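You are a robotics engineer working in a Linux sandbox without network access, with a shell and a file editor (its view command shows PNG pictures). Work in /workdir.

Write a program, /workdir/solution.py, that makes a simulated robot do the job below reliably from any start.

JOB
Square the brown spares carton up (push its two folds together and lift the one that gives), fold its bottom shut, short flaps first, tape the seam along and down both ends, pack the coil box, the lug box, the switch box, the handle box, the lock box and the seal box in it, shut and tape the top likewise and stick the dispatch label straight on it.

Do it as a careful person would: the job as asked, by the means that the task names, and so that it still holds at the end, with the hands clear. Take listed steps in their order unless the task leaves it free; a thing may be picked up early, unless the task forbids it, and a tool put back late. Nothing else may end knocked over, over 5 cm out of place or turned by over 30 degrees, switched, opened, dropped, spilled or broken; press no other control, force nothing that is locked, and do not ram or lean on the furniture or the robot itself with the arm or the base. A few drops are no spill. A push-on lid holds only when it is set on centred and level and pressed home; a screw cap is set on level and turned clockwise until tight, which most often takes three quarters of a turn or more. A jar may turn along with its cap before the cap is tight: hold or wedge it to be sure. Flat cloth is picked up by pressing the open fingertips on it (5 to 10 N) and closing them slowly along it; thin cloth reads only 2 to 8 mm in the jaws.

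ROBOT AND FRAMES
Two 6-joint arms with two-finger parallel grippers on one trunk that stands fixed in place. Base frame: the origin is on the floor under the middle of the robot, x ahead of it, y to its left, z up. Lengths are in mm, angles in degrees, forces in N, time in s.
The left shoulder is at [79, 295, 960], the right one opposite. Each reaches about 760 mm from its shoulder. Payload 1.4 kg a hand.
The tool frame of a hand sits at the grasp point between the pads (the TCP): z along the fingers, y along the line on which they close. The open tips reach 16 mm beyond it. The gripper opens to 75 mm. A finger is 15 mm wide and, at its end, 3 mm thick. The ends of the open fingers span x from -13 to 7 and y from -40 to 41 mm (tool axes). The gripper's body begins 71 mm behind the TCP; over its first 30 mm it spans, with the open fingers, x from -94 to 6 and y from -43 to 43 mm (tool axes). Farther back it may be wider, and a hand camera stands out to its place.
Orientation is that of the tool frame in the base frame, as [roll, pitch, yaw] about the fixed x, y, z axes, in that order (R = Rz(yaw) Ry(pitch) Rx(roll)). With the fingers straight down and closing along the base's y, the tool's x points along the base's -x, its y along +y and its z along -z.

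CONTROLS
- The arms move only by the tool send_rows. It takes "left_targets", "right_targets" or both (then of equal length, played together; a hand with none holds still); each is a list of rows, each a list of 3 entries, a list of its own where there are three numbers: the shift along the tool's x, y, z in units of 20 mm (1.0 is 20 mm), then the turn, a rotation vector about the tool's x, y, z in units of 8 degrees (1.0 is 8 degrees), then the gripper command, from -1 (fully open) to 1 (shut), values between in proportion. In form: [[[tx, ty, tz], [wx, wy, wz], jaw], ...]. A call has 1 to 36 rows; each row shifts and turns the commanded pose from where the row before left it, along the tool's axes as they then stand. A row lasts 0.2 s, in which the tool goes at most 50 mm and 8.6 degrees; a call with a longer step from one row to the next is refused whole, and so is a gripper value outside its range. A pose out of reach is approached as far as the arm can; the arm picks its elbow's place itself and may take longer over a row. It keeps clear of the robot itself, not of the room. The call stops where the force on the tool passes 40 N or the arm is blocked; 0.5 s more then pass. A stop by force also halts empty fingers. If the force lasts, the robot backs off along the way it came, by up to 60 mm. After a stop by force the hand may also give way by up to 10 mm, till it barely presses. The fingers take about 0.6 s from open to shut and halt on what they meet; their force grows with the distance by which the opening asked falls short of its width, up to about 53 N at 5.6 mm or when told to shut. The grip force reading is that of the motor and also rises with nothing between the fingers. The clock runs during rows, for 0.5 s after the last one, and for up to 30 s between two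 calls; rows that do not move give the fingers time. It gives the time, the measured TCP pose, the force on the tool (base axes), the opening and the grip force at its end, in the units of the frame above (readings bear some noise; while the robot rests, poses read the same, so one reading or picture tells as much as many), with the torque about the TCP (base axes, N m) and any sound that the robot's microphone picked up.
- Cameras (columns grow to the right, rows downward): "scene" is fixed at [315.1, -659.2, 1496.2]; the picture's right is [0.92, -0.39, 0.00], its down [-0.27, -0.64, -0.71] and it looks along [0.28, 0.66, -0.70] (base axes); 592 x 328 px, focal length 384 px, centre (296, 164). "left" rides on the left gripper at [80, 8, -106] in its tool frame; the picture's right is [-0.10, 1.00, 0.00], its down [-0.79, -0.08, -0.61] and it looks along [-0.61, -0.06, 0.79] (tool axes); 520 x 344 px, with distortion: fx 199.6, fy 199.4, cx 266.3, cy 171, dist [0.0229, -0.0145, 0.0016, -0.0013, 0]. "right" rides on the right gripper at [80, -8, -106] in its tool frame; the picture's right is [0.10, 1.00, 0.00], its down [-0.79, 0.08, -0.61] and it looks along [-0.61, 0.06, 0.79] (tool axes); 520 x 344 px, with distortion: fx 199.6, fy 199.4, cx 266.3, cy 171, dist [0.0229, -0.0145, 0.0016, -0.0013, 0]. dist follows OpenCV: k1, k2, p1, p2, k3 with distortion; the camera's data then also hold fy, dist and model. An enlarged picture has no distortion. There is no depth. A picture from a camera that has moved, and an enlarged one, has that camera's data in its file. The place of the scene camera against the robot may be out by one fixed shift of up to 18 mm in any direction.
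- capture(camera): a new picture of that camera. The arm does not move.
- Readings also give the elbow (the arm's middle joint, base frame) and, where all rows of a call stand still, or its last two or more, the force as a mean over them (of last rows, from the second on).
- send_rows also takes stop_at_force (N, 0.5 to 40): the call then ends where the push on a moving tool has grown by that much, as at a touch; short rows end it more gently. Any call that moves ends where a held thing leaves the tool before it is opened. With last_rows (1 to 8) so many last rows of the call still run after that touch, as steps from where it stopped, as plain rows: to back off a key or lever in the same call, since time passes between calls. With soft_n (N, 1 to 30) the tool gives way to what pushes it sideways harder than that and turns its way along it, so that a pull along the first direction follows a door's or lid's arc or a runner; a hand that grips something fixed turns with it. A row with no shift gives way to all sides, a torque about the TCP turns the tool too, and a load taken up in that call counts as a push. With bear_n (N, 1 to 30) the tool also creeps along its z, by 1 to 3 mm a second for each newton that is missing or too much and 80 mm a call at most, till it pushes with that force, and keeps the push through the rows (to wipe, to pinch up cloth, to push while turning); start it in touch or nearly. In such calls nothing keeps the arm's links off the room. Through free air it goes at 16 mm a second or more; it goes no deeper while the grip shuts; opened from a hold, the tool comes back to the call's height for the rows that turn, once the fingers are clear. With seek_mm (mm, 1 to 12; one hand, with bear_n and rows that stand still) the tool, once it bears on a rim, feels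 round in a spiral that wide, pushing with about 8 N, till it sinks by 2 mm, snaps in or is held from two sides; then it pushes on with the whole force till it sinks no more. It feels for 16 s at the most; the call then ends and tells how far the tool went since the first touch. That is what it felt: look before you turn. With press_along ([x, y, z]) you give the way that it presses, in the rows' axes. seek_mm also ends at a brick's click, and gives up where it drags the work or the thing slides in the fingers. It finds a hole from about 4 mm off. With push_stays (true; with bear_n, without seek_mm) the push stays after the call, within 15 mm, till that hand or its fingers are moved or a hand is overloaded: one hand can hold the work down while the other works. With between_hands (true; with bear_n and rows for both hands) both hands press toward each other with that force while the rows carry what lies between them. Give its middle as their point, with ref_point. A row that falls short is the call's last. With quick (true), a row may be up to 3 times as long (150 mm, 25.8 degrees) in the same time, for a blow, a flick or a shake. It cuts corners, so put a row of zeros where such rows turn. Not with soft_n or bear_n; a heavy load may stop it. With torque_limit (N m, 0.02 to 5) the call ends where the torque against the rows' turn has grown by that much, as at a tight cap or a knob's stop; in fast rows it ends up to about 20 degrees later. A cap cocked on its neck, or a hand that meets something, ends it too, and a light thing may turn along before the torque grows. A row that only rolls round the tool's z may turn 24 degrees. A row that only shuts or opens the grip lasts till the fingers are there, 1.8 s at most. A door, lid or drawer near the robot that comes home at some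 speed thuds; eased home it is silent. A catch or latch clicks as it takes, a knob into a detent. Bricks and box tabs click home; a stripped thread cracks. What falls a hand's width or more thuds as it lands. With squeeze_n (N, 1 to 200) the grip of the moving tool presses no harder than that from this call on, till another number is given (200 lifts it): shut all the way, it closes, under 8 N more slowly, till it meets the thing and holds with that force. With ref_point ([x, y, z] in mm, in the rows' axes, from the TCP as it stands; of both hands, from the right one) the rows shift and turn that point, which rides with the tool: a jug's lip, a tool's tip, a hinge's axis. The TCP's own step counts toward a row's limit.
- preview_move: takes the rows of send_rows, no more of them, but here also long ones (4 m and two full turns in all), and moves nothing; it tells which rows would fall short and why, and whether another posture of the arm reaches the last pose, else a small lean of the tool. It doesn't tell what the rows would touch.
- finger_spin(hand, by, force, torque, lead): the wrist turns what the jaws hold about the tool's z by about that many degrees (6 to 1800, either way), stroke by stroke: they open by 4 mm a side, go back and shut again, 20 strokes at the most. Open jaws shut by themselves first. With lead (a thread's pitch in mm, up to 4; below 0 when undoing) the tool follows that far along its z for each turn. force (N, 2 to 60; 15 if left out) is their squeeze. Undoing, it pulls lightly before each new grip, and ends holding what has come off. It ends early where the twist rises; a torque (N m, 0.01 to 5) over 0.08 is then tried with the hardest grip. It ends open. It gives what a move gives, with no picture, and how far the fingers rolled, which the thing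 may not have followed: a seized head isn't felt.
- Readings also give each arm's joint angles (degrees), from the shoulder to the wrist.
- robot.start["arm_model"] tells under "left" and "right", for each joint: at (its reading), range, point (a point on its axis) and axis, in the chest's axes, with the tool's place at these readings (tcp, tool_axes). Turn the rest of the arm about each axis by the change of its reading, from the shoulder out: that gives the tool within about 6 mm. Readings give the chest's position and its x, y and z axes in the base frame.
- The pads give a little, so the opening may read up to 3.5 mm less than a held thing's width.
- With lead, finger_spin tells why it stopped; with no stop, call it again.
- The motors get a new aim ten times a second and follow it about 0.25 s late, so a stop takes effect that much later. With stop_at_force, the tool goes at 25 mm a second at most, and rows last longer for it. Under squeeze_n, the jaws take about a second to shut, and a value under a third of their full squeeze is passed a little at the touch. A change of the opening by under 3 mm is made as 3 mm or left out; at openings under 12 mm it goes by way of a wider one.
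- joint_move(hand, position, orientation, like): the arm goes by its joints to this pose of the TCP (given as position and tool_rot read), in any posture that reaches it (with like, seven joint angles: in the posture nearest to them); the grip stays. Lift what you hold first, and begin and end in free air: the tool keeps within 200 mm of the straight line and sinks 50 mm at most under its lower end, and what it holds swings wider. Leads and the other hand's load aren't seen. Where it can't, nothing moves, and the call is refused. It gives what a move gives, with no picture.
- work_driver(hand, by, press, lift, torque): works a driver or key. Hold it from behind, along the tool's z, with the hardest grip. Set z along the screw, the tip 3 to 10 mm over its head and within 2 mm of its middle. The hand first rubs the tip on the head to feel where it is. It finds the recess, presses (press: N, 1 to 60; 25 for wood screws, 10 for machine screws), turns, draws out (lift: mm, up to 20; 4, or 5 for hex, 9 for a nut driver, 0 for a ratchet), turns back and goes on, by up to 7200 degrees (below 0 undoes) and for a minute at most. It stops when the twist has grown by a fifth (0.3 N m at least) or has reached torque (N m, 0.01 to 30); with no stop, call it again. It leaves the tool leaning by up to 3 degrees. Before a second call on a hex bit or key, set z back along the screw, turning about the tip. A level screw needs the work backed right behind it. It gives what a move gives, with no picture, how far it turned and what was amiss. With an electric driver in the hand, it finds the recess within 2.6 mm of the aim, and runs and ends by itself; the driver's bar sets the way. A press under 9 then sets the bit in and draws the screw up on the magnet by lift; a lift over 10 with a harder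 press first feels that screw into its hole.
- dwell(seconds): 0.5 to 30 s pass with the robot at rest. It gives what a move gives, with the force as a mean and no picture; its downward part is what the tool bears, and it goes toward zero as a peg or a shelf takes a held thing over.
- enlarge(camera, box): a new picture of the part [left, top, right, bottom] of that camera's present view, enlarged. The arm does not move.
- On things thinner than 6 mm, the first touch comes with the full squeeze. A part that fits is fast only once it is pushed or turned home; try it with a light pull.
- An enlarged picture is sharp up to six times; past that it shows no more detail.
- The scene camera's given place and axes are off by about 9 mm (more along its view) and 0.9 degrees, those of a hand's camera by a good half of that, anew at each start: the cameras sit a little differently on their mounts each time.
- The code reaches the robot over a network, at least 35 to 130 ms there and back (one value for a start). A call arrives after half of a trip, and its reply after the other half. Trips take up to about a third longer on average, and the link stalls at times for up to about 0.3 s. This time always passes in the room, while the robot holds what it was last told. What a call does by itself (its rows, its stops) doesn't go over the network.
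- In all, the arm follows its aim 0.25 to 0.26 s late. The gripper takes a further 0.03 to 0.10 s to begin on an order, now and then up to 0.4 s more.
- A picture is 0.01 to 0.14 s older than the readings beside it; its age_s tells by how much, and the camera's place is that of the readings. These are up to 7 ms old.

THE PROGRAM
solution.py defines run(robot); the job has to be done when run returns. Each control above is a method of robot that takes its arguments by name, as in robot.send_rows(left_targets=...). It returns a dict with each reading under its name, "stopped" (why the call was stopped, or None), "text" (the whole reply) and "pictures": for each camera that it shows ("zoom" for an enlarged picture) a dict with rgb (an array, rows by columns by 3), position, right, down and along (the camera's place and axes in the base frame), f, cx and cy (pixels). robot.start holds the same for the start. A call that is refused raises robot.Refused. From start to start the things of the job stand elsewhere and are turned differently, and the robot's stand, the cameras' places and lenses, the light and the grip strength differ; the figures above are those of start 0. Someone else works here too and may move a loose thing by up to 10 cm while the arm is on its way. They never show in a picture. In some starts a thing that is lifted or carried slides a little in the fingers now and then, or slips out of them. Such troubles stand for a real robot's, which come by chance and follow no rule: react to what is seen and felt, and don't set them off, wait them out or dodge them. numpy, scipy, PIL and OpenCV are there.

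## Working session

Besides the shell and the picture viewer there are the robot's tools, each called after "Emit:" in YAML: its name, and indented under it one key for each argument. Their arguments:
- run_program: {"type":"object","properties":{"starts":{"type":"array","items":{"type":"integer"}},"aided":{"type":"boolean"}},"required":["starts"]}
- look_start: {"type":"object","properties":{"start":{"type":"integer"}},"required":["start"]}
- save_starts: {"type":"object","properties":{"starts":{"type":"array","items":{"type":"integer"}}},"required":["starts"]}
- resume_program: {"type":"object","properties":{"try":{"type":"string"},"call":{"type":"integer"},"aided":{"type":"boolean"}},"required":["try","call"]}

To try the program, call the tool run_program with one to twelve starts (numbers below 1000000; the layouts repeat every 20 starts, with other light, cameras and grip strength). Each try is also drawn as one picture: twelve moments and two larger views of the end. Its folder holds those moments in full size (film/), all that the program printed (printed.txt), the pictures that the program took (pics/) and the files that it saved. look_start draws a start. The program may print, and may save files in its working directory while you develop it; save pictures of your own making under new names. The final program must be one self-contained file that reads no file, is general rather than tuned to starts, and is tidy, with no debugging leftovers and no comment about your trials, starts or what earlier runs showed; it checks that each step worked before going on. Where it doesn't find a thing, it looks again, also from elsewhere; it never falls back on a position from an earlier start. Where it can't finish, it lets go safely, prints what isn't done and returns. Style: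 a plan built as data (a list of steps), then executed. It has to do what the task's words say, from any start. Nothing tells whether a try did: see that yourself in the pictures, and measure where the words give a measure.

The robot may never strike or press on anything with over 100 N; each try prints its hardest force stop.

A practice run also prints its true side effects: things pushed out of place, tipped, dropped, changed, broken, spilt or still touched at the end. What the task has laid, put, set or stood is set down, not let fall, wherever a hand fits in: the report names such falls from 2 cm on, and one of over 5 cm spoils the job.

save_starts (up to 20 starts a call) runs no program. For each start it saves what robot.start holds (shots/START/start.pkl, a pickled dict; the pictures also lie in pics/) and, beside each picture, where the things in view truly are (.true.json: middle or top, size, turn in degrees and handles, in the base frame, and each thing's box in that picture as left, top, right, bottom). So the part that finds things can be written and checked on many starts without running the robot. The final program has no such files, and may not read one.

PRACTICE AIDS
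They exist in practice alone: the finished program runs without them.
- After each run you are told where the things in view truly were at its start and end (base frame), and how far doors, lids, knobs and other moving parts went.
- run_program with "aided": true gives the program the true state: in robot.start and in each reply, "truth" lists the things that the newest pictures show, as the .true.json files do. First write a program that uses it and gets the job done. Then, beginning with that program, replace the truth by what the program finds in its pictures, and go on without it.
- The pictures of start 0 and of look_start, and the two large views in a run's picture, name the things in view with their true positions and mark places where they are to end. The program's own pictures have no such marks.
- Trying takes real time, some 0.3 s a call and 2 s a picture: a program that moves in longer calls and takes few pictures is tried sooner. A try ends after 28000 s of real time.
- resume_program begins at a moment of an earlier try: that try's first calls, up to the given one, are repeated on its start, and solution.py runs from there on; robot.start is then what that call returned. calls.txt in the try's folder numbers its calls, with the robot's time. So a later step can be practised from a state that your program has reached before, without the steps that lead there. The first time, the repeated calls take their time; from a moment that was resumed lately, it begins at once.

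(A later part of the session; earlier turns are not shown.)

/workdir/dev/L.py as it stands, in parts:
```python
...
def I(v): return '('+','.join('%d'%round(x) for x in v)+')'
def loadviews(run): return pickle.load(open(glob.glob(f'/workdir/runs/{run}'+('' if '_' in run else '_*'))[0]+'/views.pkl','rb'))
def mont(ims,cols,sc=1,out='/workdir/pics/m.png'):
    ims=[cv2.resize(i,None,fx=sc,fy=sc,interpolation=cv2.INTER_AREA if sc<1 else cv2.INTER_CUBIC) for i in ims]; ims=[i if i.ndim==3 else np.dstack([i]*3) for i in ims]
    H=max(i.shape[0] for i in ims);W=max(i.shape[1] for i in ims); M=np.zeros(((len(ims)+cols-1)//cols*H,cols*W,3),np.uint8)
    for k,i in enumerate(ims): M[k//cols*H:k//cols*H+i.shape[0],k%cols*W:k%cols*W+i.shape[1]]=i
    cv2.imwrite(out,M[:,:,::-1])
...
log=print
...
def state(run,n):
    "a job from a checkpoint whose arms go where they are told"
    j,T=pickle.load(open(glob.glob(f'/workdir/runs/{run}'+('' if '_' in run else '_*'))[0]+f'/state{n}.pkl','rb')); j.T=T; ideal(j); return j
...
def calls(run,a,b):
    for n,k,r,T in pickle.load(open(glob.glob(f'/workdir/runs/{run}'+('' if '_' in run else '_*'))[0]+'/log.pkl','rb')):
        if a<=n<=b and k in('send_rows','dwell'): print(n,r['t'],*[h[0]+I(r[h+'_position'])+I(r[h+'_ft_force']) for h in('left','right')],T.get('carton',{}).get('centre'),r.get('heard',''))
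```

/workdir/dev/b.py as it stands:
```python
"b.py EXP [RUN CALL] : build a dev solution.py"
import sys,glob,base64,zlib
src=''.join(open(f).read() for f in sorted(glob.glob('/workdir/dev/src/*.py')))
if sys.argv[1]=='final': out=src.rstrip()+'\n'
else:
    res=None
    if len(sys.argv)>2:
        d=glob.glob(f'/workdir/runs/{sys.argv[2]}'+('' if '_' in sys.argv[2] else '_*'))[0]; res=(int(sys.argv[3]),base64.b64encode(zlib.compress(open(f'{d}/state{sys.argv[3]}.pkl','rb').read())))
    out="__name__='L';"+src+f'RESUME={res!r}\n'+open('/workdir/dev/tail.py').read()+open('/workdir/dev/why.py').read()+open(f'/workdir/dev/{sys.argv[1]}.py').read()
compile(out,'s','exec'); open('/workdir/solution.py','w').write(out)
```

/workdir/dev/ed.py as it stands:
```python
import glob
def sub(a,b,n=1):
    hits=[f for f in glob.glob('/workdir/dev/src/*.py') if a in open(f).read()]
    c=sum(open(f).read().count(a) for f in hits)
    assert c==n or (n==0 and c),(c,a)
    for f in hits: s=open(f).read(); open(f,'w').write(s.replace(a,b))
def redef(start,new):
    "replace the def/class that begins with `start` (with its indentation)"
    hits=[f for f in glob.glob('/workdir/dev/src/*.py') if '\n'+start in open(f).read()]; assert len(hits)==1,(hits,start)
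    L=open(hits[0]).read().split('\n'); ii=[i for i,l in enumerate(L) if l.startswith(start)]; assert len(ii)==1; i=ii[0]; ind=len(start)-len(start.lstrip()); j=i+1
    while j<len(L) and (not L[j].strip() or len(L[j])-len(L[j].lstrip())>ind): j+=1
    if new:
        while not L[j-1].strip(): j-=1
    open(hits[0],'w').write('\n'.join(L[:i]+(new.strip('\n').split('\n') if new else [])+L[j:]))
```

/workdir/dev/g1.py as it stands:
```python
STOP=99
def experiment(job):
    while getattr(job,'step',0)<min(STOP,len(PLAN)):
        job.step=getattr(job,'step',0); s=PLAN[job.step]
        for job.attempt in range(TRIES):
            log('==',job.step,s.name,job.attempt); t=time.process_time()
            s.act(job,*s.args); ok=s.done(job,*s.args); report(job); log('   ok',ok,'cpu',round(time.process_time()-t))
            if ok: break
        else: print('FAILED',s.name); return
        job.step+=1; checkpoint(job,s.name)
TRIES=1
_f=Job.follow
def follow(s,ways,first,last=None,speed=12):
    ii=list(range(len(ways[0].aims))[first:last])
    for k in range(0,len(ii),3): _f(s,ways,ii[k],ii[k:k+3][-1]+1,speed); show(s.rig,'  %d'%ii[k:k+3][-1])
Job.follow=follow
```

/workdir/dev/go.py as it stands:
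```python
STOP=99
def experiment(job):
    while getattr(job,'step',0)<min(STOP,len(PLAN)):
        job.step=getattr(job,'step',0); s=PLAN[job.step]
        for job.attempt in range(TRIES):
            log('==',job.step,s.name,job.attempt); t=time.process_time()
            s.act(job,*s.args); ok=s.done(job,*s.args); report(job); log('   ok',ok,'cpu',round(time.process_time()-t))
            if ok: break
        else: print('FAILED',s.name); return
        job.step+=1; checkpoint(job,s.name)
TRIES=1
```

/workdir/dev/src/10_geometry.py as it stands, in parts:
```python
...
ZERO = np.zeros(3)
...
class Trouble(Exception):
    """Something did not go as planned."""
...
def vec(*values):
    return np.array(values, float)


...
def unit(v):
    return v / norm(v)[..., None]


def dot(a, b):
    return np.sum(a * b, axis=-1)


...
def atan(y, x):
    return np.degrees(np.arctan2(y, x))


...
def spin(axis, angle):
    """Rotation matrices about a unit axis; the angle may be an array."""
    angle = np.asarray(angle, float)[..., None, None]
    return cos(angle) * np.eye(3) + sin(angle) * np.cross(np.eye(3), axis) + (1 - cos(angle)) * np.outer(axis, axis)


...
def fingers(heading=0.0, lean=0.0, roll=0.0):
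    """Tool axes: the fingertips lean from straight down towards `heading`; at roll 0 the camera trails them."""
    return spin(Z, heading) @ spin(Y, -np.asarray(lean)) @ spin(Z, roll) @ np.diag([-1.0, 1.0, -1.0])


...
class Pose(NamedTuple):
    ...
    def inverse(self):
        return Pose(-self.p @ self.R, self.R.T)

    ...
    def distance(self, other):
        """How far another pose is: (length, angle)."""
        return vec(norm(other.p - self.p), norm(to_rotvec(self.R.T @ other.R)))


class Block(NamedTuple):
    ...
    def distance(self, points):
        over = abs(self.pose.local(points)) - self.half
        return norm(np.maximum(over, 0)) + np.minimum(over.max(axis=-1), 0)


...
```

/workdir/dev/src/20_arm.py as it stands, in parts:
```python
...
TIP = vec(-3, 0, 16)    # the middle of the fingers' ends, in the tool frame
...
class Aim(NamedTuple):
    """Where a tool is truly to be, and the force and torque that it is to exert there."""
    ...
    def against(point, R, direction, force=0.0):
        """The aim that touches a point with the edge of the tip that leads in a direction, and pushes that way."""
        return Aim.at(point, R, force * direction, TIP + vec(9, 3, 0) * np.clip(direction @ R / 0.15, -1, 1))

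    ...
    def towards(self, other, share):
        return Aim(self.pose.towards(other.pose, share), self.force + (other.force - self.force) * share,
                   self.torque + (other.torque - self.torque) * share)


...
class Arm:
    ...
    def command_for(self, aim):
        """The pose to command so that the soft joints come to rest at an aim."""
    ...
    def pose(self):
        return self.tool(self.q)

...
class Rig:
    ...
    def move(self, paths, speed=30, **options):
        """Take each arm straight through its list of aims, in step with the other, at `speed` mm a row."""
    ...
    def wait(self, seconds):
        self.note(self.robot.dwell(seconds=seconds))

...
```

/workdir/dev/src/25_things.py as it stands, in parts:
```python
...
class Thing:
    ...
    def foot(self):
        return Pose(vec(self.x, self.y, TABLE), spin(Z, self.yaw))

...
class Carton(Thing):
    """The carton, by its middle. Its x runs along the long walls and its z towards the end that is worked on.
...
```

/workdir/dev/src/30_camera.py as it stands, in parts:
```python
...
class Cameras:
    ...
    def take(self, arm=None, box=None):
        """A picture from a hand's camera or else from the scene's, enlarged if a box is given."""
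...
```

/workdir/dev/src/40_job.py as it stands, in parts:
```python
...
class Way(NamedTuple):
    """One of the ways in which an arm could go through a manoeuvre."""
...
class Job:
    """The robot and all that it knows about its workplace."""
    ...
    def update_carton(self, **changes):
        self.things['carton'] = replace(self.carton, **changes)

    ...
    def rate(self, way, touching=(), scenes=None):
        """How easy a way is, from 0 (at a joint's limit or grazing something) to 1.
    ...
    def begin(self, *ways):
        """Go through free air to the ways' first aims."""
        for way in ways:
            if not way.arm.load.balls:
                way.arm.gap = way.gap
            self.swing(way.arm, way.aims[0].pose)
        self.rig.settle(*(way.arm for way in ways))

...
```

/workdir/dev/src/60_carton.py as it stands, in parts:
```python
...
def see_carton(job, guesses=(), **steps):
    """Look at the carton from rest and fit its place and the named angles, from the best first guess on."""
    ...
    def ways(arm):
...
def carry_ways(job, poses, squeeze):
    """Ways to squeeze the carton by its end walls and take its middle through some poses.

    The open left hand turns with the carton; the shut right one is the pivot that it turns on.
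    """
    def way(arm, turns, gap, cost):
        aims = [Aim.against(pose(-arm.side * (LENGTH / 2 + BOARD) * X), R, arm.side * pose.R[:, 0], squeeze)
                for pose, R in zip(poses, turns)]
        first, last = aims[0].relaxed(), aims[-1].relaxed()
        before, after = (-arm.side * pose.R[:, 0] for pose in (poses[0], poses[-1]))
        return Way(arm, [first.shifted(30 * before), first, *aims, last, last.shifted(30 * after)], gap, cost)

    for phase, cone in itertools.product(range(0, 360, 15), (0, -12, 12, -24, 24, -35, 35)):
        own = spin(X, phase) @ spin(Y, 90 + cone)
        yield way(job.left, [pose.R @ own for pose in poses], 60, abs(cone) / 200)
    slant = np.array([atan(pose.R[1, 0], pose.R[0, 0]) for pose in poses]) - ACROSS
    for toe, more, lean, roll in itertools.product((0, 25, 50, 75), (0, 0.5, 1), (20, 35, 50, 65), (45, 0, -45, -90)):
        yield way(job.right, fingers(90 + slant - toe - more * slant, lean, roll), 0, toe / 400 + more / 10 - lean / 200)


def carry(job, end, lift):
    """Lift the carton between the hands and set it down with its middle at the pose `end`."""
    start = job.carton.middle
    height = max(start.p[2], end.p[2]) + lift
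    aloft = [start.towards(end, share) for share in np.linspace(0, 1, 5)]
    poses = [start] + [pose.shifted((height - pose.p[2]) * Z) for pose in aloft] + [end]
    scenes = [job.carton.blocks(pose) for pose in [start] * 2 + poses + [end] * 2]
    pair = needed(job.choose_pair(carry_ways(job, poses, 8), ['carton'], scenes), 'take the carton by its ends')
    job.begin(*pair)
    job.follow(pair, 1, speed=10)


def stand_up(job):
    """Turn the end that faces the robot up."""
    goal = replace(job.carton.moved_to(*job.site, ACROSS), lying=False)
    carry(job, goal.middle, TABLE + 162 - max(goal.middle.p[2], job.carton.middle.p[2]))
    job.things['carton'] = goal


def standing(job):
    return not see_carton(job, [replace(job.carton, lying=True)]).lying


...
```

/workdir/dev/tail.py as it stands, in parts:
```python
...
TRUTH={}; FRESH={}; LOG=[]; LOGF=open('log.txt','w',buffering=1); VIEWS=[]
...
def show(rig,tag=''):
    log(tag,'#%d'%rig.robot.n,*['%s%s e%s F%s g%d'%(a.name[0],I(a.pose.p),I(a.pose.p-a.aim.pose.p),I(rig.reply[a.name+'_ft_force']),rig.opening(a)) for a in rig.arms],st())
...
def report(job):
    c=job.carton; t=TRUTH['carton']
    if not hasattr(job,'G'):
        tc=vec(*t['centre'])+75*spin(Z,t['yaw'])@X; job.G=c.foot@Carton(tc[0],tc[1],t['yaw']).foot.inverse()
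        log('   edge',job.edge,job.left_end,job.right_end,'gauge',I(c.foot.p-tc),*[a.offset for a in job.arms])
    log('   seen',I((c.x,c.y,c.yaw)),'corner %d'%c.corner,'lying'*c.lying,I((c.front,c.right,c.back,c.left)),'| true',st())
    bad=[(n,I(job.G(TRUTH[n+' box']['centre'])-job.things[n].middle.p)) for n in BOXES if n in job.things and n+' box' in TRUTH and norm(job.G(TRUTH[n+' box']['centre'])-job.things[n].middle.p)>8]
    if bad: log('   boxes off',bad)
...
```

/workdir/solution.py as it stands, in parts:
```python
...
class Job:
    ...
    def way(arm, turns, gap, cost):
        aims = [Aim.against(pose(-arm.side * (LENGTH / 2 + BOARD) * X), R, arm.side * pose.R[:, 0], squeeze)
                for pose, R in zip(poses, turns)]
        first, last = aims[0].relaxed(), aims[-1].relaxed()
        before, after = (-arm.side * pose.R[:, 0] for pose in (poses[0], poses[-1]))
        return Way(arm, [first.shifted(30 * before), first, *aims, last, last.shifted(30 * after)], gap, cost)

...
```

```bash
cd /workdir; dev/lg
```

```text
# /workdir/runs/036_start0
== 4 square the carton up 0
  3 #119 l(425,-25,754) e(1,3,0) F(-1,4,6) g0 r(300,-216,1078) e(1,0,0) F(0,-1,0) g0 lw=52 c(440,-152,742) -88 0
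  3 #122 l(425,-25,754) e(1,2,1) F(0,3,4) g0 r(438,-323,885) e(0,-2,-4) F(0,-3,3) g0 lw=68 c(439,-145,742) -88 0
  4 #123 l(425,-25,754) e(1,2,1) F(0,4,3) g0 r(436,-271,895) e(0,-2,-1) F(-2,-2,4) g0 lw=89 c(439,-145,743) -88 1
  0 #124 l(425,-13,787) e(2,-5,-1) F(1,-1,-1) g0 r(436,-271,895) e(0,-2,-1) F(0,-2,6) g0 lw=88 c(438,-145,742) -87 0
  6 #126 l(282,211,1079) e(1,-5,-1) F(0,-1,0) g0 r(429,-177,844) e(-3,-17,2) F(-2,-3,4) g0 lw=135 c(437,-144,742) -88 0
    wait #127 l(282,211,1079) e(1,-5,-1) F(0,0,0) g0 r(429,-177,844) e(-3,-17,2) F(0,-2,5) g0 lw=135 c(437,-144,742) -88 0
  9 #128 l(282,211,1079) e(1,-5,-1) F(0,-1,0) g0 r(436,-305,922) e(-2,0,-5) F(0,0,-1) g0 lw=92 c(437,-144,742) -88 0
   seen (429,-138,-87) corner 91 lying (0,0,0,0) | true lw=92 c(437,-144,742) -88 0
   boxes off [('lock', '(8,-2,0)')]
   ok True cpu 1
CHECKPOINT 133 square the carton up t 230.2
== 5 turn its bottom up 0
  3 #138 l(420,-18,909) e(-6,-13,10) F(0,2,0) g60 r(419,-253,899) e(-11,17,1) F(0,-3,1) g0 lw=118 c(433,-146,787) -86 24
  6 #139 l(432,-29,907) e(-8,-18,8) F(-2,2,0) g60 r(428,-253,905) e(-12,23,8) F(-1,-2,1) g0 lw=122 c(442,-152,792) -91 28
  9 #140 l(443,-14,864) e(-3,-2,1) F(0,1,0) g60 r(461,-270,899) e(18,8,37) F(0,0,8) g0 lw=103 c(445,-142,770) -93 15
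  10 #141 l(444,17,862) e(-2,-1,-1) F(0,0,1) g60 r(443,-304,863) e(0,3,1) F(0,0,1) g0 lw=88 c(445,-137,742) -93 0
   seen (436,-138,-92) corner 91 lying (0,0,0,0) | true rw=88 c(445,-137,742) -93 0
   boxes off [('lock', '(8,-2,0)')]
   ok False cpu 1
```

```bash
cd /workdir/dev; ls ../runs/036_start0/film; python3 - <<'E'
from L import *
j=state('036',133)
def f(ways,*a,**k):
    for w in ways:
        for i in (1,7): print(w.aims[i].pose(TIP),w.aims[i].pose.R.T.round(2).tolist(), w.arm.command_for(w.aims[i+1]).distance(w.aims[i+1].pose))
j.follow=f; print(j.carton); stand_up(j); calls('036',134,140)
F=sorted(glob.glob('../runs/036_start0/film/*')); mont([cv2.imread(f)[:,:,::-1] for f in F[9:13]],2,.7)
E
```

```text
00_140s.png
01_147s.png
02_156s.png
03_175s.png
04_185s.png
05_196s.png
06_196s.png
07_206s.png
08_222s.png
09_235s.png
10_249s.png
11_261s.png
Carton(x=np.float64(428.9080897380783), y=np.float64(-138.162040306644), yaw=np.float64(-87.25), corner=np.float64(91.5), lying=True, lower=0.0, front=0.0, right=0.0, back=0.0, left=0.0)
   way l cost0.12 margin(22,23,23,40,43,33,24,15,15,15,15) q5 handle=20 table=32 own(62,32,32,32,32,32,32,32,32,32,62) sep=233
   way r cost-0.26 margin(23,24,24,24,24,24,24,24,24,24,23) q5 =99 table=24 own(57,27,27,27,24,23,22,22,22,22,52) sep=448
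[429.1 -20.9 812.7] [[0.63, 0.44, -0.65], [0.71, 0.03, 0.71], [0.33, -0.9, -0.29]] [35.1  7.5]
[443.2 -27.8 896.2] [[-0.65, 0.41, -0.65], [0.71, 0.0, -0.71], [-0.29, -0.91, -0.29]] [24.8  4.2]
[ 435.7 -256.2  810.3] [[-0.16, -0.39, -0.91], [-0.93, 0.38, 0.0], [0.34, 0.84, -0.42]] [30.6  5.8]
[ 450.1 -263.2  893.8] [[-0.18, -0.38, -0.91], [-0.91, 0.42, 0.0], [0.38, 0.82, -0.42]] [31.5  6.2]
134 235.0 l(432,25,815)(-1,0,0) r(304,-210,1089)(0,0,1) [437.0, -144.0, 742.0] 
135 238.2 l(432,25,816)(0,1,0) r(435,-307,822)(-1,0,1) [437.0, -144.0, 742.0] 
136 239.0 l(432,25,816)(0,0,0) r(431,-305,817)(0,1,0) [437.0, -144.0, 742.0] 
137 239.8 l(432,25,816)(-1,0,0) r(433,-306,818)(0,0,-1) [437.0, -144.0, 742.0] 
138 243.8 l(426,-20,910)(0,2,0) r(420,-256,905)(0,-3,1) [433.0, -146.0, 787.0] 
139 248.6 l(438,-30,909)(-2,2,0) r(428,-255,911)(-1,-2,1) [442.0, -152.0, 792.0] 
140 252.2 l(449,-14,866)(0,1,0) r(462,-273,908)(0,0,8) [445.0, -142.0, 770.0] 
```

View /workdir/pics/m.png

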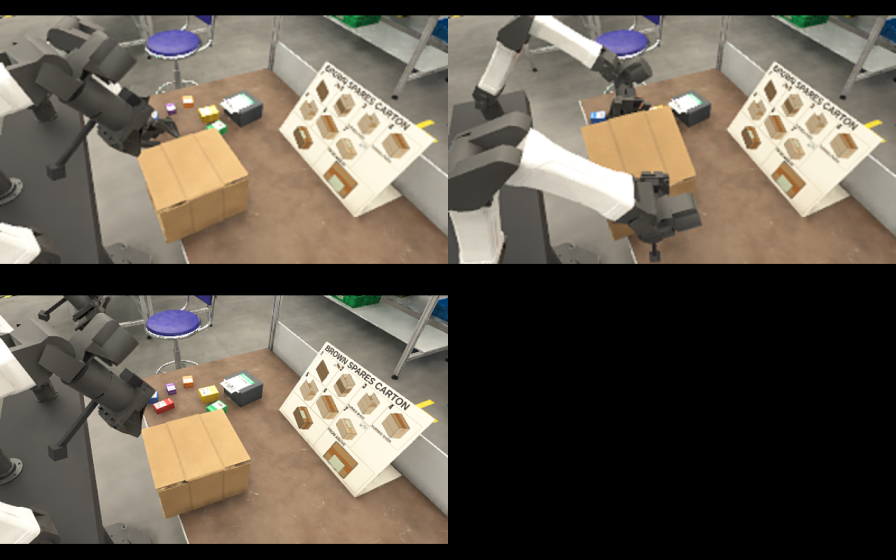

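```bash
cd /workdir/dev; cp go.py g2.py; cat >> g2.py <<'E'
def follow(s,ways,first,last=None,speed=12):
    for i,f in ((0,1),(1,.4),(1,1),(2,.1),(2,.3),(2,.6),(2,1)):
        s.rig.move({w.arm:[w.aims[i].towards(w.aims[i+1],f)] for w in ways},speed); show(s.rig,(i,f))
        if (i,f) in((1,1),(2,.3)): [s.cameras.take(a) for a in s.arms]
    raise Trouble('x')
Job.follow=follow
E
python3 b.py g2 036 133
```

```text
(no output)
```

Emit:
resume_program:
  try: "036_start0"
  call: 133
  aided: true

```text
start 0: the program ran to its end; ended at 249 s after 16 calls; force stops 0; side effects: spares right is still touched; spares left is still touched; picture: runs/037_start0/film.png
truly, at the start (base frame, mm): brown spares carton middle [493.0, -65.0, 742.0], turned -75.0 degrees; coil box middle [620.0, 199.0, 759.0], turned -93.0 degrees; brown spares carton inside top [450.0, -76.0, 818.0], turned -75.0 degrees; lug box middle [615.0, 103.0, 757.0], turned 108.0 degrees; switch box middle [524.0, 132.0, 755.0], turned -177.0 degrees; handle box middle [436.0, 208.0, 754.0], turned -80.0 degrees; lock box middle [573.0, 320.0, 753.0], turned -13.0 degrees; seal box middle [492.0, 302.0, 752.0], turned -3.0 degrees; dispatch label middle [725.0, 154.0, 815.0], turned -79.0 degrees; brown spares carton front bottom flap middle [407.0, -88.0, 742.0], turned to 0.0 degrees (shut 90.0, open 0.0); brown spares carton left bottom flap middle [402.0, -53.0, 748.0], turned to 0.0 degrees (shut 90.0, open 0.0); brown spares carton back bottom flap middle [445.0, -233.0, 751.0], turned to 0.0 degrees (shut 90.0, open 0.0); brown spares carton left wall middle [484.0, -31.0, 748.0], turned to 2.0 degrees (shut 90.0, open 0.0); brown spares carton back wall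 middle [531.0, -210.0, 751.0], turned to 178.0 degrees (shut 90.0, open 0.0); brown spares carton left top flap middle [567.0, -10.0, 748.0], turned to 0.0 degrees (shut 90.0, open 0.0); brown spares carton front top flap middle [579.0, -43.0, 742.0], turned to 0.0 degrees (shut 90.0, open 0.0)
truly, at the end (base frame, mm): brown spares carton middle [434.0, -147.0, 789.0], turned -86.0 degrees; coil box middle [620.0, 199.0, 759.0], turned -93.0 degrees; lug box middle [615.0, 103.0, 757.0], turned 108.0 degrees; lock box middle [573.0, 320.0, 753.0], turned -13.0 degrees; seal box middle [492.0, 302.0, 752.0], turned -3.0 degrees; dispatch label middle [725.0, 154.0, 815.0], turned -79.0 degrees; brown spares carton left wall middle [427.0, -42.0, 912.0], turned to 119.5 degrees (shut 90.0, open 0.0); brown spares carton right wall middle [440.0, -244.0, 818.0], turned to 119.5 degrees (shut 90.0, open 0.0); brown spares carton left bottom flap middle [342.0, -47.0, 912.0], turned to 0.4 degrees (shut 90.0, open 0.0); brown spares carton left top flap middle [512.0, -36.0, 912.0], turned to 0.0 degrees (shut 90.0, open 0.0); brown spares carton right bottom flap middle [355.0, -249.0, 818.0], turned to -0.0 degrees (shut 90.0, open 0.0); brown spares carton back wall middle [433.0, -138.0, 942.0], turned to 60.5 degrees (shut 90.0, open 0.0); brown spares carton right top flap middle [525.0, -238.0, 818.0], turned to -0.0 degrees (shut 90.0, open 0.0); brown spares carton back bottom flap middle [345.0, -144.0, 942.0], turned to 0.0 degrees (shut 90.0, open 0.0); brown spares carton back top flap middle [522.0, -132.0, 942.0], turned to 0.0 degrees (shut 90.0, open 0.0); brown spares carton front bottom flap middle [345.0, -153.0, 789.0], turned to 0.0 degrees (shut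 90.0, open 0.0)
truly, parts that move: brown spares carton front bottom flap turns from 90 (shut) to 0 (open) degrees: 0 at the start, 0 to 0 on the way, 0 at the end; brown spares carton left bottom flap turns from 90 (shut) to 0 (open) degrees: 0 at the start, 0 to 0.4 on the way, 0.4 at the end; brown spares carton back bottom flap turns from 90 (shut) to 0 (open) degrees: 0 at the start, 0 to 0 on the way, 0 at the end; brown spares carton left wall turns from 90 (shut) to 0 (open) degrees: 2 at the start, 2 to 119.5 on the way, 119.5 at the end; brown spares carton back wall turns from 90 (shut) to 0 (open) degrees: 178 at the start, 45 to 178 on the way, 60.5 at the end; brown spares carton left top flap turns from 90 (shut) to 0 (open) degrees: 0 at the start, 0 to 0 on the way, 0 at the end; brown spares carton front top flap turns from 90 (shut) to 0 (open) degrees: 0 at the start, 0 to 0 on the way, 0 at the end; brown spares carton right bottom flap turns from 90 (shut) to 0 (open) degrees: -0 at the start, -0 to -0 on the way, -0 at the end
EXC Trouble('x')
```

```bash
cd /workdir; dev/lg | head -9; cd dev; python3 -c "
from L import *
V=loadviews('037')[0]; mont([v.rgb for v in V],4,.6)"
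```

```text
# /workdir/runs/037_start0
== 5 turn its bottom up 0
(0, 1) #139 l(422,-5,814) e(-3,0,-1) F(0,1,1) g60 r(430,-272,814) e(0,-1,0) F(1,-1,-1) g0 lw=92 c(437,-144,742) -88 0
(1, 0.4) #140 l(422,-9,816) e(-4,-3,1) F(0,2,0) g60 r(428,-269,814) e(-2,2,0) F(-1,-3,0) g0 lw=90 c(437,-139,742) -88 0
(1, 1) #141 l(422,-9,816) e(-4,-4,1) F(1,7,1) g60 r(427,-267,814) e(-3,3,-1) F(0,-6,0) g0 lw=89 c(437,-138,742) -88 0
(2, 0.1) #144 l(421,-9,820) e(-5,-4,-4) F(0,6,-1) g60 r(425,-267,819) e(-4,4,-4) F(0,-6,-1) g0 lw=89 c(436,-137,744) -88 1
(2, 0.3) #145 l(423,-10,838) e(-3,-5,-2) F(1,6,-2) g60 r(425,-267,835) e(-4,4,-5) F(-1,-4,0) g0 lw=96 c(437,-138,753) -88 6
(2, 0.6) #148 l(424,-14,873) e(-1,-9,7) F(0,5,1) g60 r(422,-263,862) e(-8,7,-2) F(0,-5,-1) g0 lw=107 c(438,-143,771) -89 15
(2, 1) #149 l(418,-21,908) e(-8,-16,9) F(0,2,0) g60 r(421,-254,901) e(-9,17,3) F(1,-3,0) g0 lw=119 c(434,-147,789) -86 25
```

View /workdir/pics/m.png

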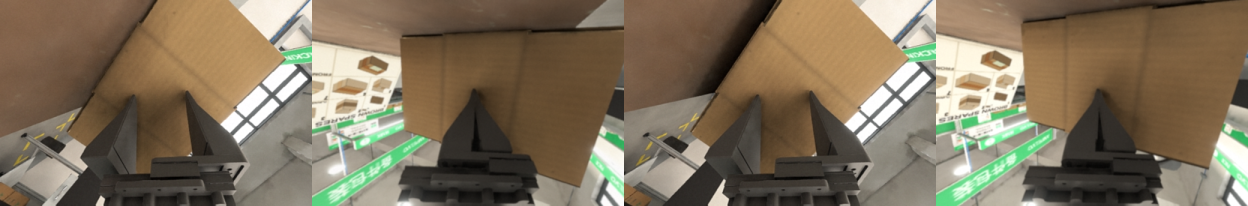

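```bash
cd /workdir/dev; cat > g2.py <<'E'
def experiment(job):
    rig=job.rig; L,R=job.arms
    for tag,RR,gap in (('open',fingers(90,66,0)@np.eye(3),60),('-x flat',fingers(90,66,0),0),('e5',fingers(90,38,-90),0),('y65',fingers(90,62,-90),0),('+x corner',fingers(65,55,-90),0),('-x corner',fingers(65,65,0),0),('side',fingers(15,45,0),0)):
        c=see_carton(job); M=c.middle; u=M.R[:,0]
        if tag in('open','-x flat'): RR=spin(Y,-50)@RR
        if tag=='y65': RR=spin(Y,-50)@RR
        RR=spin(Z,c.yaw+90)@RR; RL=spin(u,45)@fingers(c.yaw,66,0)
        H=lambda o,z,F:{L:[Aim.against(M(-(113.5+o)*X)+z*Z,RL,u,F)],R:[Aim.against(M((113.5+o)*X)+z*Z,RR,-u,F)]}
        try: job.begin(*[Way(a,p,60 if a is L else gap) for a,p in H(25,0,0).items()])
        except Trouble as e: log(tag,e); continue
        for h in (H(0,0,0),H(0,0,7),H(0,35,7)): rig.move(h,10)
        show(rig,(tag,I(-u@RR*100))); rig.wait(4)
        for h in (H(0,0,7),H(0,0,0),H(25,0,0)): rig.move(h,10)
E
python3 b.py g2 036 133
```

```text
(no output)
```

Emit:
resume_program:
  try: "036_start0"
  call: 133
  aided: true

```text
start 0: the program ran to its end; ended at 382 s after 89 calls; force stops 0; side effects: none; picture: runs/038_start0/film.png
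truly, at the start (base frame, mm): brown spares carton middle [493.0, -65.0, 742.0], turned -75.0 degrees; coil box middle [620.0, 199.0, 759.0], turned -93.0 degrees; brown spares carton inside top [450.0, -76.0, 818.0], turned -75.0 degrees; lug box middle [615.0, 103.0, 757.0], turned 108.0 degrees; switch box middle [524.0, 132.0, 755.0], turned -177.0 degrees; handle box middle [436.0, 208.0, 754.0], turned -80.0 degrees; lock box middle [573.0, 320.0, 753.0], turned -13.0 degrees; seal box middle [492.0, 302.0, 752.0], turned -3.0 degrees; dispatch label middle [725.0, 154.0, 815.0], turned -79.0 degrees; brown spares carton front bottom flap middle [407.0, -88.0, 742.0], turned to 0.0 degrees (shut 90.0, open 0.0); brown spares carton left bottom flap middle [402.0, -53.0, 748.0], turned to 0.0 degrees (shut 90.0, open 0.0); brown spares carton back bottom flap middle [445.0, -233.0, 751.0], turned to 0.0 degrees (shut 90.0, open 0.0); brown spares carton left wall middle [484.0, -31.0, 748.0], turned to 2.0 degrees (shut 90.0, open 0.0); brown spares carton back wall middle [531.0, -210.0, 751.0], turned to 178.0 degrees (shut 90.0, open 0.0); brown spares carton left top flap middle [567.0, -10.0, 748.0], turned to 0.0 degrees (shut 90.0, open 0.0); brown spares carton front top flap middle [579.0, -43.0, 742.0], turned to 0.0 degrees (shut 90.0, open 0.0)
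truly, at the end (base frame, mm): brown spares carton middle [430.0, -148.0, 742.0], turned -91.0 degrees; coil box middle [620.0, 199.0, 759.0], turned -93.0 degrees; lug box middle [615.0, 103.0, 757.0], turned 108.0 degrees; switch box middle [400.0, 278.0, 755.0], turned 73.0 degrees; handle box middle [436.0, 208.0, 754.0], turned -80.0 degrees; lock box middle [573.0, 320.0, 753.0], turned -13.0 degrees; seal box middle [492.0, 302.0, 752.0], turned -3.0 degrees; dispatch label middle [725.0, 154.0, 815.0], turned -79.0 degrees; brown spares carton right wall middle [429.0, -257.0, 819.0], turned to 92.5 degrees (shut 90.0, open 0.0); brown spares carton left wall middle [432.0, -33.0, 819.0], turned to 92.5 degrees (shut 90.0, open 0.0); brown spares carton right top flap middle [514.0, -258.0, 819.0], turned to -0.0 degrees (shut 90.0, open 0.0); brown spares carton right bottom flap middle [344.0, -255.0, 819.0], turned to -0.0 degrees (shut 90.0, open 0.0); brown spares carton left bottom flap middle [347.0, -32.0, 819.0], turned to 0.4 degrees (shut 90.0, open 0.0); brown spares carton left top flap middle [517.0, -34.0, 819.0], turned to 0.0 degrees (shut 90.0, open 0.0); brown spares carton back wall middle [430.0, -141.0, 895.0], turned to 87.5 degrees (shut 90.0, open 0.0); brown spares carton front top flap middle [519.0, -150.0, 742.0], turned to 1.0 degrees (shut 90.0, open 0.0)
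truly, parts that move: brown spares carton front bottom flap turns from 90 (shut) to 0 (open) degrees: 0 at the start, 0 to 0.2 on the way, 0.2 at the end; brown spares carton left bottom flap turns from 90 (shut) to 0 (open) degrees: 0 at the start, 0 to 0.4 on the way, 0.4 at the end; brown spares carton back bottom flap turns from 90 (shut) to 0 (open) degrees: 0 at the start, 0 to 0 on the way, 0 at the end; brown spares carton left wall turns from 90 (shut) to 0 (open) degrees: 2 at the start, 2 to 104.3 on the way, 92.5 at the end; brown spares carton back wall turns from 90 (shut) to 0 (open) degrees: 178 at the start, 75.7 to 178 on the way, 87.5 at the end; brown spares carton left top flap turns from 90 (shut) to 0 (open) degrees: 0 at the start, 0 to 0 on the way, 0 at the end; brown spares carton front top flap turns from 90 (shut) to 0 (open) degrees: 0 at the start, 0 to 1 on the way, 1 at the end; brown spares carton right bottom flap turns from 90 (shut) to 0 (open) degrees: -0 at the start, -0 to -0 on the way, -0 at the end
```

```bash
cd /workdir; dev/lg
```

```text
# /workdir/runs/038_start0
open a place is out of reach of the right hand
-x flat a place is out of reach of the right hand
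('e5', '(0,79,62)') #154 l(421,-10,848) e(-4,-4,-3) F(0,4,-2) g60 r(430,-262,859) e(-3,3,-6) F(0,-4,0) g0 lw=88 c(435,-138,772) -88 1
    wait #155 l(421,-10,847) e(-4,-4,-3) F(0,5,-1) g60 r(430,-262,858) e(-3,3,-6) F(0,-4,-1) g0 lw=88 c(435,-138,772) -88 1
('y65', '(0,47,88)') #171 l(420,-10,846) e(-3,-2,-4) F(0,6,-1) g60 r(428,-267,852) e(-3,3,-2) F(0,-6,-1) g0 lw=88 c(434,-138,773) -87 1
    wait #172 l(420,-10,846) e(-3,-2,-4) F(0,6,-1) g60 r(428,-267,852) e(-3,3,-2) F(0,-5,-1) g0 lw=88 c(434,-138,773) -87 1
('+x corner', '(42,52,74)') #187 l(418,-9,850) e(-4,-1,0) F(1,5,-1) g60 r(433,-266,855) e(-5,4,-5) F(1,-7,-1) g0 lw=88 c(434,-137,771) -86 1
    wait #188 l(418,-9,850) e(-4,-1,0) F(0,5,-1) g60 r(433,-266,855) e(-5,4,-5) F(1,-5,-1) g0 lw=88 c(434,-136,771) -86 1
('-x corner', '(-38,42,82)') #202 l(415,-16,851) e(-3,-5,1) F(0,4,-1) g60 r(428,-271,844) e(-10,4,-5) F(1,-4,0) g0 lw=99 c(437,-144,759) -85 9
    wait #203 l(415,-16,851) e(-3,-5,1) F(0,5,-1) g60 r(428,-271,844) e(-10,4,-5) F(0,-5,-1) g0 lw=99 c(437,-144,759) -85 9
('side', '(-18,97,18)') #218 l(427,-8,853) e(8,2,2) F(2,5,-1) g60 r(400,-255,843) e(-20,10,-14) F(-2,-6,-2) g0 lw=104 c(425,-148,773) -93 5
    wait #219 l(427,-8,853) e(8,2,2) F(1,5,-1) g60 r(400,-255,842) e(-20,10,-14) F(-2,-5,-2) g0 lw=104 c(425,-148,773) -93 5
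```

```bash
cd /workdir/dev; python3 - <<'E'
from ed import *
sub("""(0, 25, 50, 75), (0, 0.5, 1), (20, 35, 50, 65), (45, 0, -45, -90)):
        yield way(job.right, fingers(90 + slant - toe - more * slant, lean, roll), 0, toe / 400 + more / 10 - lean / 200)
""","""(0, 15, 30, 50), (0, 0.5, 0.8, 1.1), (25, 38, 50, 62), (-60, -90, -120)):
        turns = fingers(90 + slant - toe - more * slant, lean, roll)
        if all(-pose.R[:, 0] @ R[:, 0] > -0.02 for pose, R in zip(poses, turns)):    # the tips' other edge is slippery
            yield way(job.right, turns, 0, toe / 400 + more / 10 - lean / 200)
""")
E
cp go.py g1.py; cat >> g1.py <<'E'
_f=Job.follow
def follow(s,ways,first,last=None,speed=12):
    ii=list(range(len(ways[0].aims))[first:last])
    for k in range(0,len(ii),3): _f(s,ways,ii[k],ii[k:k+3][-1]+1,speed); show(s.rig,'  %d'%ii[k:k+3][-1])
Job.follow=follow
E
sed -i 's/middle.p)>8\]/middle.p)>11]/' tail.py; python3 b.py g1 036 133
```

```text
(no output)
```

Emit:
resume_program:
  try: "036_start0"
  call: 133
  aided: true

```text
start 0: the program ran to its end; ended at 261 s after 13 calls; force stops 0; side effects: none; picture: runs/039_start0/film.png
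truly, at the start (base frame, mm): brown spares carton middle [493.0, -65.0, 742.0], turned -75.0 degrees; coil box middle [620.0, 199.0, 759.0], turned -93.0 degrees; brown spares carton inside top [450.0, -76.0, 818.0], turned -75.0 degrees; lug box middle [615.0, 103.0, 757.0], turned 108.0 degrees; switch box middle [524.0, 132.0, 755.0], turned -177.0 degrees; handle box middle [436.0, 208.0, 754.0], turned -80.0 degrees; lock box middle [573.0, 320.0, 753.0], turned -13.0 degrees; seal box middle [492.0, 302.0, 752.0], turned -3.0 degrees; dispatch label middle [725.0, 154.0, 815.0], turned -79.0 degrees; brown spares carton front bottom flap middle [407.0, -88.0, 742.0], turned to 0.0 degrees (shut 90.0, open 0.0); brown spares carton left bottom flap middle [402.0, -53.0, 748.0], turned to 0.0 degrees (shut 90.0, open 0.0); brown spares carton back bottom flap middle [445.0, -233.0, 751.0], turned to 0.0 degrees (shut 90.0, open 0.0); brown spares carton left wall middle [484.0, -31.0, 748.0], turned to 2.0 degrees (shut 90.0, open 0.0); brown spares carton back wall middle [531.0, -210.0, 751.0], turned to 178.0 degrees (shut 90.0, open 0.0); brown spares carton left top flap middle [567.0, -10.0, 748.0], turned to 0.0 degrees (shut 90.0, open 0.0); brown spares carton front top flap middle [579.0, -43.0, 742.0], turned to 0.0 degrees (shut 90.0, open 0.0)
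truly, at the end (base frame, mm): brown spares carton middle [431.0, -138.0, 742.0], turned -86.0 degrees; coil box middle [620.0, 199.0, 759.0], turned -93.0 degrees; lug box middle [615.0, 103.0, 757.0], turned 108.0 degrees; switch box middle [400.0, 278.0, 755.0], turned 73.0 degrees; handle box middle [436.0, 208.0, 754.0], turned -80.0 degrees; lock box middle [573.0, 320.0, 753.0], turned -13.0 degrees; seal box middle [492.0, 302.0, 752.0], turned -3.0 degrees; dispatch label middle [725.0, 154.0, 815.0], turned -79.0 degrees; brown spares carton back bottom flap middle [348.0, -217.0, 877.0], turned to 0.0 degrees (shut 90.0, open 0.0); brown spares carton back wall middle [436.0, -210.0, 877.0], turned to 119.1 degrees (shut 90.0, open 0.0); brown spares carton right bottom flap middle [357.0, -292.0, 808.0], turned to -0.0 degrees (shut 90.0, open 0.0); brown spares carton back top flap middle [525.0, -204.0, 877.0], turned to 0.0 degrees (shut 90.0, open 0.0); brown spares carton left bottom flap middle [341.0, -69.0, 810.0], turned to 0.4 degrees (shut 90.0, open 0.0); brown spares carton right wall middle [442.0, -286.0, 808.0], turned to 60.9 degrees (shut 90.0, open 0.0); brown spares carton left wall middle [426.0, -63.0, 810.0], turned to 60.9 degrees (shut 90.0, open 0.0); brown spares carton front bottom flap middle [342.0, -144.0, 742.0], turned to 0.0 degrees (shut 90.0, open 0.0)
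truly, parts that move: brown spares carton front bottom flap turns from 90 (shut) to 0 (open) degrees: 0 at the start, 0 to 0 on the way, 0 at the end; brown spares carton left bottom flap turns from 90 (shut) to 0 (open) degrees: 0 at the start, 0 to 0.4 on the way, 0.4 at the end; brown spares carton back bottom flap turns from 90 (shut) to 0 (open) degrees: 0 at the start, 0 to 0 on the way, 0 at the end; brown spares carton left wall turns from 90 (shut) to 0 (open) degrees: 2 at the start, 2 to 117.1 on the way, 60.9 at the end; brown spares carton back wall turns from 90 (shut) to 0 (open) degrees: 178 at the start, 62.9 to 178 on the way, 119.1 at the end; brown spares carton left top flap turns from 90 (shut) to 0 (open) degrees: 0 at the start, 0 to 0 on the way, 0 at the end; brown spares carton front top flap turns from 90 (shut) to 0 (open) degrees: 0 at the start, 0 to 0.4 on the way, 0.4 at the end; brown spares carton right bottom flap turns from 90 (shut) to 0 (open) degrees: -0 at the start, -0 to -0 on the way, -0 at the end
FAILED turn its bottom up
```

```bash
cd /workdir; dev/lg
```

```text
# /workdir/runs/039_start0
== 5 turn its bottom up 0
  3 #138 l(419,-19,908) e(-7,-14,9) F(0,2,-2) g60 r(421,-253,907) e(-9,14,1) F(0,-3,-1) g0 lw=117 c(434,-147,786) -88 23
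  6 #139 l(432,-35,917) e(-9,-25,19) F(1,0,1) g60 r(432,-249,916) e(-8,23,12) F(1,0,0) g0 lw=82 c(431,-138,742) -86 0
  9 #140 l(444,-39,919) e(-2,-27,55) F(2,-4,9) g59 r(441,-257,900) e(-3,17,29) F(-3,2,5) g0 lw=78 c(431,-138,742) -86 0
  10 #141 l(444,14,866) e(-2,-4,3) F(-2,1,0) g60 r(445,-303,879) e(2,0,9) F(-2,0,3) g0 lw=54 c(431,-138,742) -86 0
   seen (425,-204,-84) corner 91 lying (0,0,0,0) | true lw=60 c(431,-138,742) -86 0
   ok False cpu 1
```

```bash
cd /workdir/dev; cat > g2.py <<'E'
def experiment(job):
    rig=job.rig; L,R=job.arms; c=job.carton; t0=TRUTH['carton']; G=c.foot@Carton(*t0['centre'][:2],t0['yaw']).foot.inverse()
    for ny,gap in ((0,60),(0,0),(.25,0),(.5,0),(.75,0)):
      o=[]
      for nx in (-.4,-.15,0,.15,.4):
        t=TRUTH['carton']; f=G@Carton(*t['centre'][:2],t['yaw']).foot; job.update_carton(x=f.p[0],y=f.p[1],yaw=atan(f.R[1,0],f.R[0,0])); c=job.carton
        M=c.middle; u=M.R[:,0]; n=vec(nx,ny,(1-nx*nx-ny*ny)**.5); R0=Rotation.align_vectors([-u],[n])[0].as_matrix()
        RL=spin(u,45)@fingers(c.yaw,66,0)
        H=lambda o,z,F,d=ZERO:{L:[Aim.against(M(-(113.5+o)*X)+z*Z+d,RL,u,F)],R:[Aim.against(M((113.5+o)*X)+z*Z+d,RR,-u,F)]}
        ws=[]
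        for ph in range(0,360,15): RR=spin(u,ph)@R0; ws.append(Way(R,H(25,0,0)[R]+H(0,35,0)[R],gap))
        w=max(ws,key=lambda w:job.rate(w,['carton']))
        if job.rate(w,['carton'])<.3: o.append('-'); continue
        RR=w.aims[0].pose.R
        job.begin(*[Way(a,p,60 if a is L else gap) for a,p in H(25,0,0).items()])
        for h in (H(0,0,0),H(0,0,8),H(0,25,8)): rig.move(h,10)
        t=TRUTH['carton']; o.append('%d/%d'%(t['centre'][2]-742,t['tilt'])); d=np.clip(vec(440-c.x,-140-c.y,0),-6,6)
        for h in (H(0,0,8,d),H(0,0,0,d),H(25,0,0,d)): rig.move(h,10)
      log(ny,gap,o)
E
python3 b.py g2 036 133; python3 - <<'E'
from L import *
j=state('036',133)
j.follow=lambda ws,*a,**k:[print(I(unit(w.aims[2].force)@w.aims[2].pose.R*100)) for w in ws]; stand_up(j)
E
```

```text
   way l cost0.12 margin(22,23,23,40,43,33,24,15,15,15,15) q5 handle=20 table=32 own(62,32,32,32,32,32,32,32,32,32,62) sep=233
   way r cost-0.27 margin(27,26,26,26,26,26,26,26,26,26,27) q5 gun=78 table=76 own(65,35,35,35,35,34,34,34,34,34,64) sep=453
(-41,0,91)
(0,52,85)
```

Emit:
resume_program:
  try: "036_start0"
  call: 133
  aided: true

```text
start 0: the program ran to its end; ended at 411 s after 139 calls; force stops 0; side effects: none; picture: runs/040_start0/film.png
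truly, at the start (base frame, mm): brown spares carton middle [493.0, -65.0, 742.0], turned -75.0 degrees; coil box middle [620.0, 199.0, 759.0], turned -93.0 degrees; brown spares carton inside top [450.0, -76.0, 818.0], turned -75.0 degrees; lug box middle [615.0, 103.0, 757.0], turned 108.0 degrees; switch box middle [524.0, 132.0, 755.0], turned -177.0 degrees; handle box middle [436.0, 208.0, 754.0], turned -80.0 degrees; lock box middle [573.0, 320.0, 753.0], turned -13.0 degrees; seal box middle [492.0, 302.0, 752.0], turned -3.0 degrees; dispatch label middle [725.0, 154.0, 815.0], turned -79.0 degrees; brown spares carton front bottom flap middle [407.0, -88.0, 742.0], turned to 0.0 degrees (shut 90.0, open 0.0); brown spares carton left bottom flap middle [402.0, -53.0, 748.0], turned to 0.0 degrees (shut 90.0, open 0.0); brown spares carton back bottom flap middle [445.0, -233.0, 751.0], turned to 0.0 degrees (shut 90.0, open 0.0); brown spares carton left wall middle [484.0, -31.0, 748.0], turned to 2.0 degrees (shut 90.0, open 0.0); brown spares carton back wall middle [531.0, -210.0, 751.0], turned to 178.0 degrees (shut 90.0, open 0.0); brown spares carton left top flap middle [567.0, -10.0, 748.0], turned to 0.0 degrees (shut 90.0, open 0.0); brown spares carton front top flap middle [579.0, -43.0, 742.0], turned to 0.0 degrees (shut 90.0, open 0.0)
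truly, at the end (base frame, mm): brown spares carton middle [448.0, -113.0, 742.0], turned -89.0 degrees; coil box middle [620.0, 199.0, 759.0], turned -93.0 degrees; lug box middle [615.0, 103.0, 757.0], turned 108.0 degrees; switch box middle [400.0, 278.0, 755.0], turned 73.0 degrees; handle box middle [436.0, 208.0, 754.0], turned -80.0 degrees; lock box middle [573.0, 320.0, 753.0], turned -13.0 degrees; seal box middle [492.0, 302.0, 752.0], turned -3.0 degrees; dispatch label middle [725.0, 154.0, 815.0], turned -79.0 degrees; brown spares carton right wall middle [449.0, -229.0, 818.0], turned to 86.5 degrees (shut 90.0, open 0.0); brown spares carton left wall middle [446.0, -6.0, 819.0], turned to 86.5 degrees (shut 90.0, open 0.0); brown spares carton right top flap middle [534.0, -228.0, 818.0], turned to -0.0 degrees (shut 90.0, open 0.0); brown spares carton left top flap middle [531.0, -5.0, 819.0], turned to 0.0 degrees (shut 90.0, open 0.0); brown spares carton right bottom flap middle [364.0, -230.0, 818.0], turned to -0.0 degrees (shut 90.0, open 0.0); brown spares carton left bottom flap middle [361.0, -7.0, 819.0], turned to 0.4 degrees (shut 90.0, open 0.0); brown spares carton back wall middle [448.0, -122.0, 895.0], turned to 93.5 degrees (shut 90.0, open 0.0); brown spares carton back top flap middle [537.0, -121.0, 895.0], turned to 0.0 degrees (shut 90.0, open 0.0)
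truly, parts that move: brown spares carton front bottom flap turns from 90 (shut) to 0 (open) degrees: 0 at the start, 0 to 0.3 on the way, 0.3 at the end; brown spares carton left bottom flap turns from 90 (shut) to 0 (open) degrees: 0 at the start, 0 to 0.4 on the way, 0.4 at the end; brown spares carton back bottom flap turns from 90 (shut) to 0 (open) degrees: 0 at the start, 0 to 0 on the way, 0 at the end; brown spares carton left wall turns from 90 (shut) to 0 (open) degrees: 2 at the start, 2 to 97.3 on the way, 86.5 at the end; brown spares carton back wall turns from 90 (shut) to 0 (open) degrees: 178 at the start, 82.7 to 178 on the way, 93.5 at the end; brown spares carton left top flap turns from 90 (shut) to 0 (open) degrees: 0 at the start, 0 to 0 on the way, 0 at the end; brown spares carton front top flap turns from 90 (shut) to 0 (open) degrees: 0 at the start, 0 to 1.2 on the way, 1.2 at the end; brown spares carton right bottom flap turns from 90 (shut) to 0 (open) degrees: -0 at the start, -0 to -0 on the way, -0 at the end
```

```bash
cd /workdir; dev/lg
```

```text
# /workdir/runs/040_start0
0 60 ['-', '-', '-', '-', '20/2']
0 0 ['-', '-', '-', '-', '20/1']
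0.25 0 ['11/6', '-', '-', '-', '12/6']
0.5 0 ['12/7', '11/6', '11/6', '11/6', '13/7']
0.75 0 ['21/1', '21/1', '19/2', '21/1', '21/1']
```

```bash
cd /workdir/dev; python3 - <<'E'
from ed import *
s=open('src/60_carton.py').read(); a=s.index("    for toe, more, lean, roll in"); b=s.index("def carry(job")
sub(s[a:b],'''    inward = -np.array([pose.R[:, 0] for pose in poses])
    for toe, more, lean, side in itertools.product((0, 20, 40, 55), (0, 0.3, 0.6, 1, 1.3), (25, 38, 50, 65), (1, -1)):
        z = fingers(90 + slant - toe - more * slant, lean)[..., 2]
        if dot(z, inward).max() < 0.64:    # the side of a finger holds on card, the outer edge of its end slips
            x = side * unit(np.cross(inward, z))
            yield way(job.right, np.stack([x, np.cross(z, x), z], axis=-1), 0, 0.64 - dot(z, inward).min())


''')
sub("[replace(job.carton, lying=True)]).lying","[replace(job.carton, lying=True)], corner=4).lying")
E
python3 b.py g1 036 133
```

```text
(no output)
```

Emit:
resume_program:
  try: "036_start0"
  call: 133
  aided: true

```text
start 0: the program ran to its end; ended at 259 s after 12 calls; force stops 0; side effects: none; picture: runs/041_start0/film.png
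truly, at the start (base frame, mm): brown spares carton middle [493.0, -65.0, 742.0], turned -75.0 degrees; coil box middle [620.0, 199.0, 759.0], turned -93.0 degrees; brown spares carton inside top [450.0, -76.0, 818.0], turned -75.0 degrees; lug box middle [615.0, 103.0, 757.0], turned 108.0 degrees; switch box middle [524.0, 132.0, 755.0], turned -177.0 degrees; handle box middle [436.0, 208.0, 754.0], turned -80.0 degrees; lock box middle [573.0, 320.0, 753.0], turned -13.0 degrees; seal box middle [492.0, 302.0, 752.0], turned -3.0 degrees; dispatch label middle [725.0, 154.0, 815.0], turned -79.0 degrees; brown spares carton front bottom flap middle [407.0, -88.0, 742.0], turned to 0.0 degrees (shut 90.0, open 0.0); brown spares carton left bottom flap middle [402.0, -53.0, 748.0], turned to 0.0 degrees (shut 90.0, open 0.0); brown spares carton back bottom flap middle [445.0, -233.0, 751.0], turned to 0.0 degrees (shut 90.0, open 0.0); brown spares carton left wall middle [484.0, -31.0, 748.0], turned to 2.0 degrees (shut 90.0, open 0.0); brown spares carton back wall middle [531.0, -210.0, 751.0], turned to 178.0 degrees (shut 90.0, open 0.0); brown spares carton left top flap middle [567.0, -10.0, 748.0], turned to 0.0 degrees (shut 90.0, open 0.0); brown spares carton front top flap middle [579.0, -43.0, 742.0], turned to 0.0 degrees (shut 90.0, open 0.0)
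truly, at the end (base frame, mm): brown spares carton middle [419.0, -126.0, 742.0], turned -78.0 degrees; coil box middle [620.0, 199.0, 759.0], turned -93.0 degrees; lug box middle [615.0, 103.0, 757.0], turned 108.0 degrees; switch box middle [400.0, 278.0, 755.0], turned 73.0 degrees; handle box middle [436.0, 208.0, 754.0], turned -80.0 degrees; lock box middle [573.0, 320.0, 753.0], turned -13.0 degrees; seal box middle [492.0, 302.0, 752.0], turned -3.0 degrees; dispatch label middle [725.0, 154.0, 815.0], turned -79.0 degrees; brown spares carton back bottom flap middle [345.0, -205.0, 882.0], turned to 0.0 degrees (shut 90.0, open 0.0); brown spares carton back wall middle [432.0, -186.0, 882.0], turned to 114.1 degrees (shut 90.0, open 0.0); brown spares carton right bottom flap middle [366.0, -283.0, 811.0], turned to 0.0 degrees (shut 90.0, open 0.0); brown spares carton back top flap middle [519.0, -167.0, 882.0], turned to 0.8 degrees (shut 90.0, open 0.0); brown spares carton right wall middle [449.0, -265.0, 811.0], turned to 65.9 degrees (shut 90.0, open 0.0); brown spares carton left bottom flap middle [319.0, -65.0, 813.0], turned to 0.4 degrees (shut 90.0, open 0.0); brown spares carton left wall middle [402.0, -47.0, 813.0], turned to 65.9 degrees (shut 90.0, open 0.0); brown spares carton front bottom flap middle [332.0, -145.0, 742.0], turned to 0.0 degrees (shut 90.0, open 0.0)
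truly, parts that move: brown spares carton front bottom flap turns from 90 (shut) to 0 (open) degrees: 0 at the start, 0 to 0 on the way, 0 at the end; brown spares carton left bottom flap turns from 90 (shut) to 0 (open) degrees: 0 at the start, 0 to 0.4 on the way, 0.4 at the end; brown spares carton back bottom flap turns from 90 (shut) to 0 (open) degrees: 0 at the start, 0 to 0 on the way, 0 at the end; brown spares carton left wall turns from 90 (shut) to 0 (open) degrees: 2 at the start, 2 to 92.3 on the way, 65.9 at the end; brown spares carton back wall turns from 90 (shut) to 0 (open) degrees: 178 at the start, 87.7 to 178 on the way, 114.1 at the end; brown spares carton left top flap turns from 90 (shut) to 0 (open) degrees: 0 at the start, -1.2 to 0 on the way, -1.2 at the end; brown spares carton front top flap turns from 90 (shut) to 0 (open) degrees: 0 at the start, 0 to 1.1 on the way, 1.1 at the end; brown spares carton right bottom flap turns from 90 (shut) to 0 (open) degrees: -0 at the start, -0 to -0 on the way, 0 at the end
FAILED turn its bottom up
```

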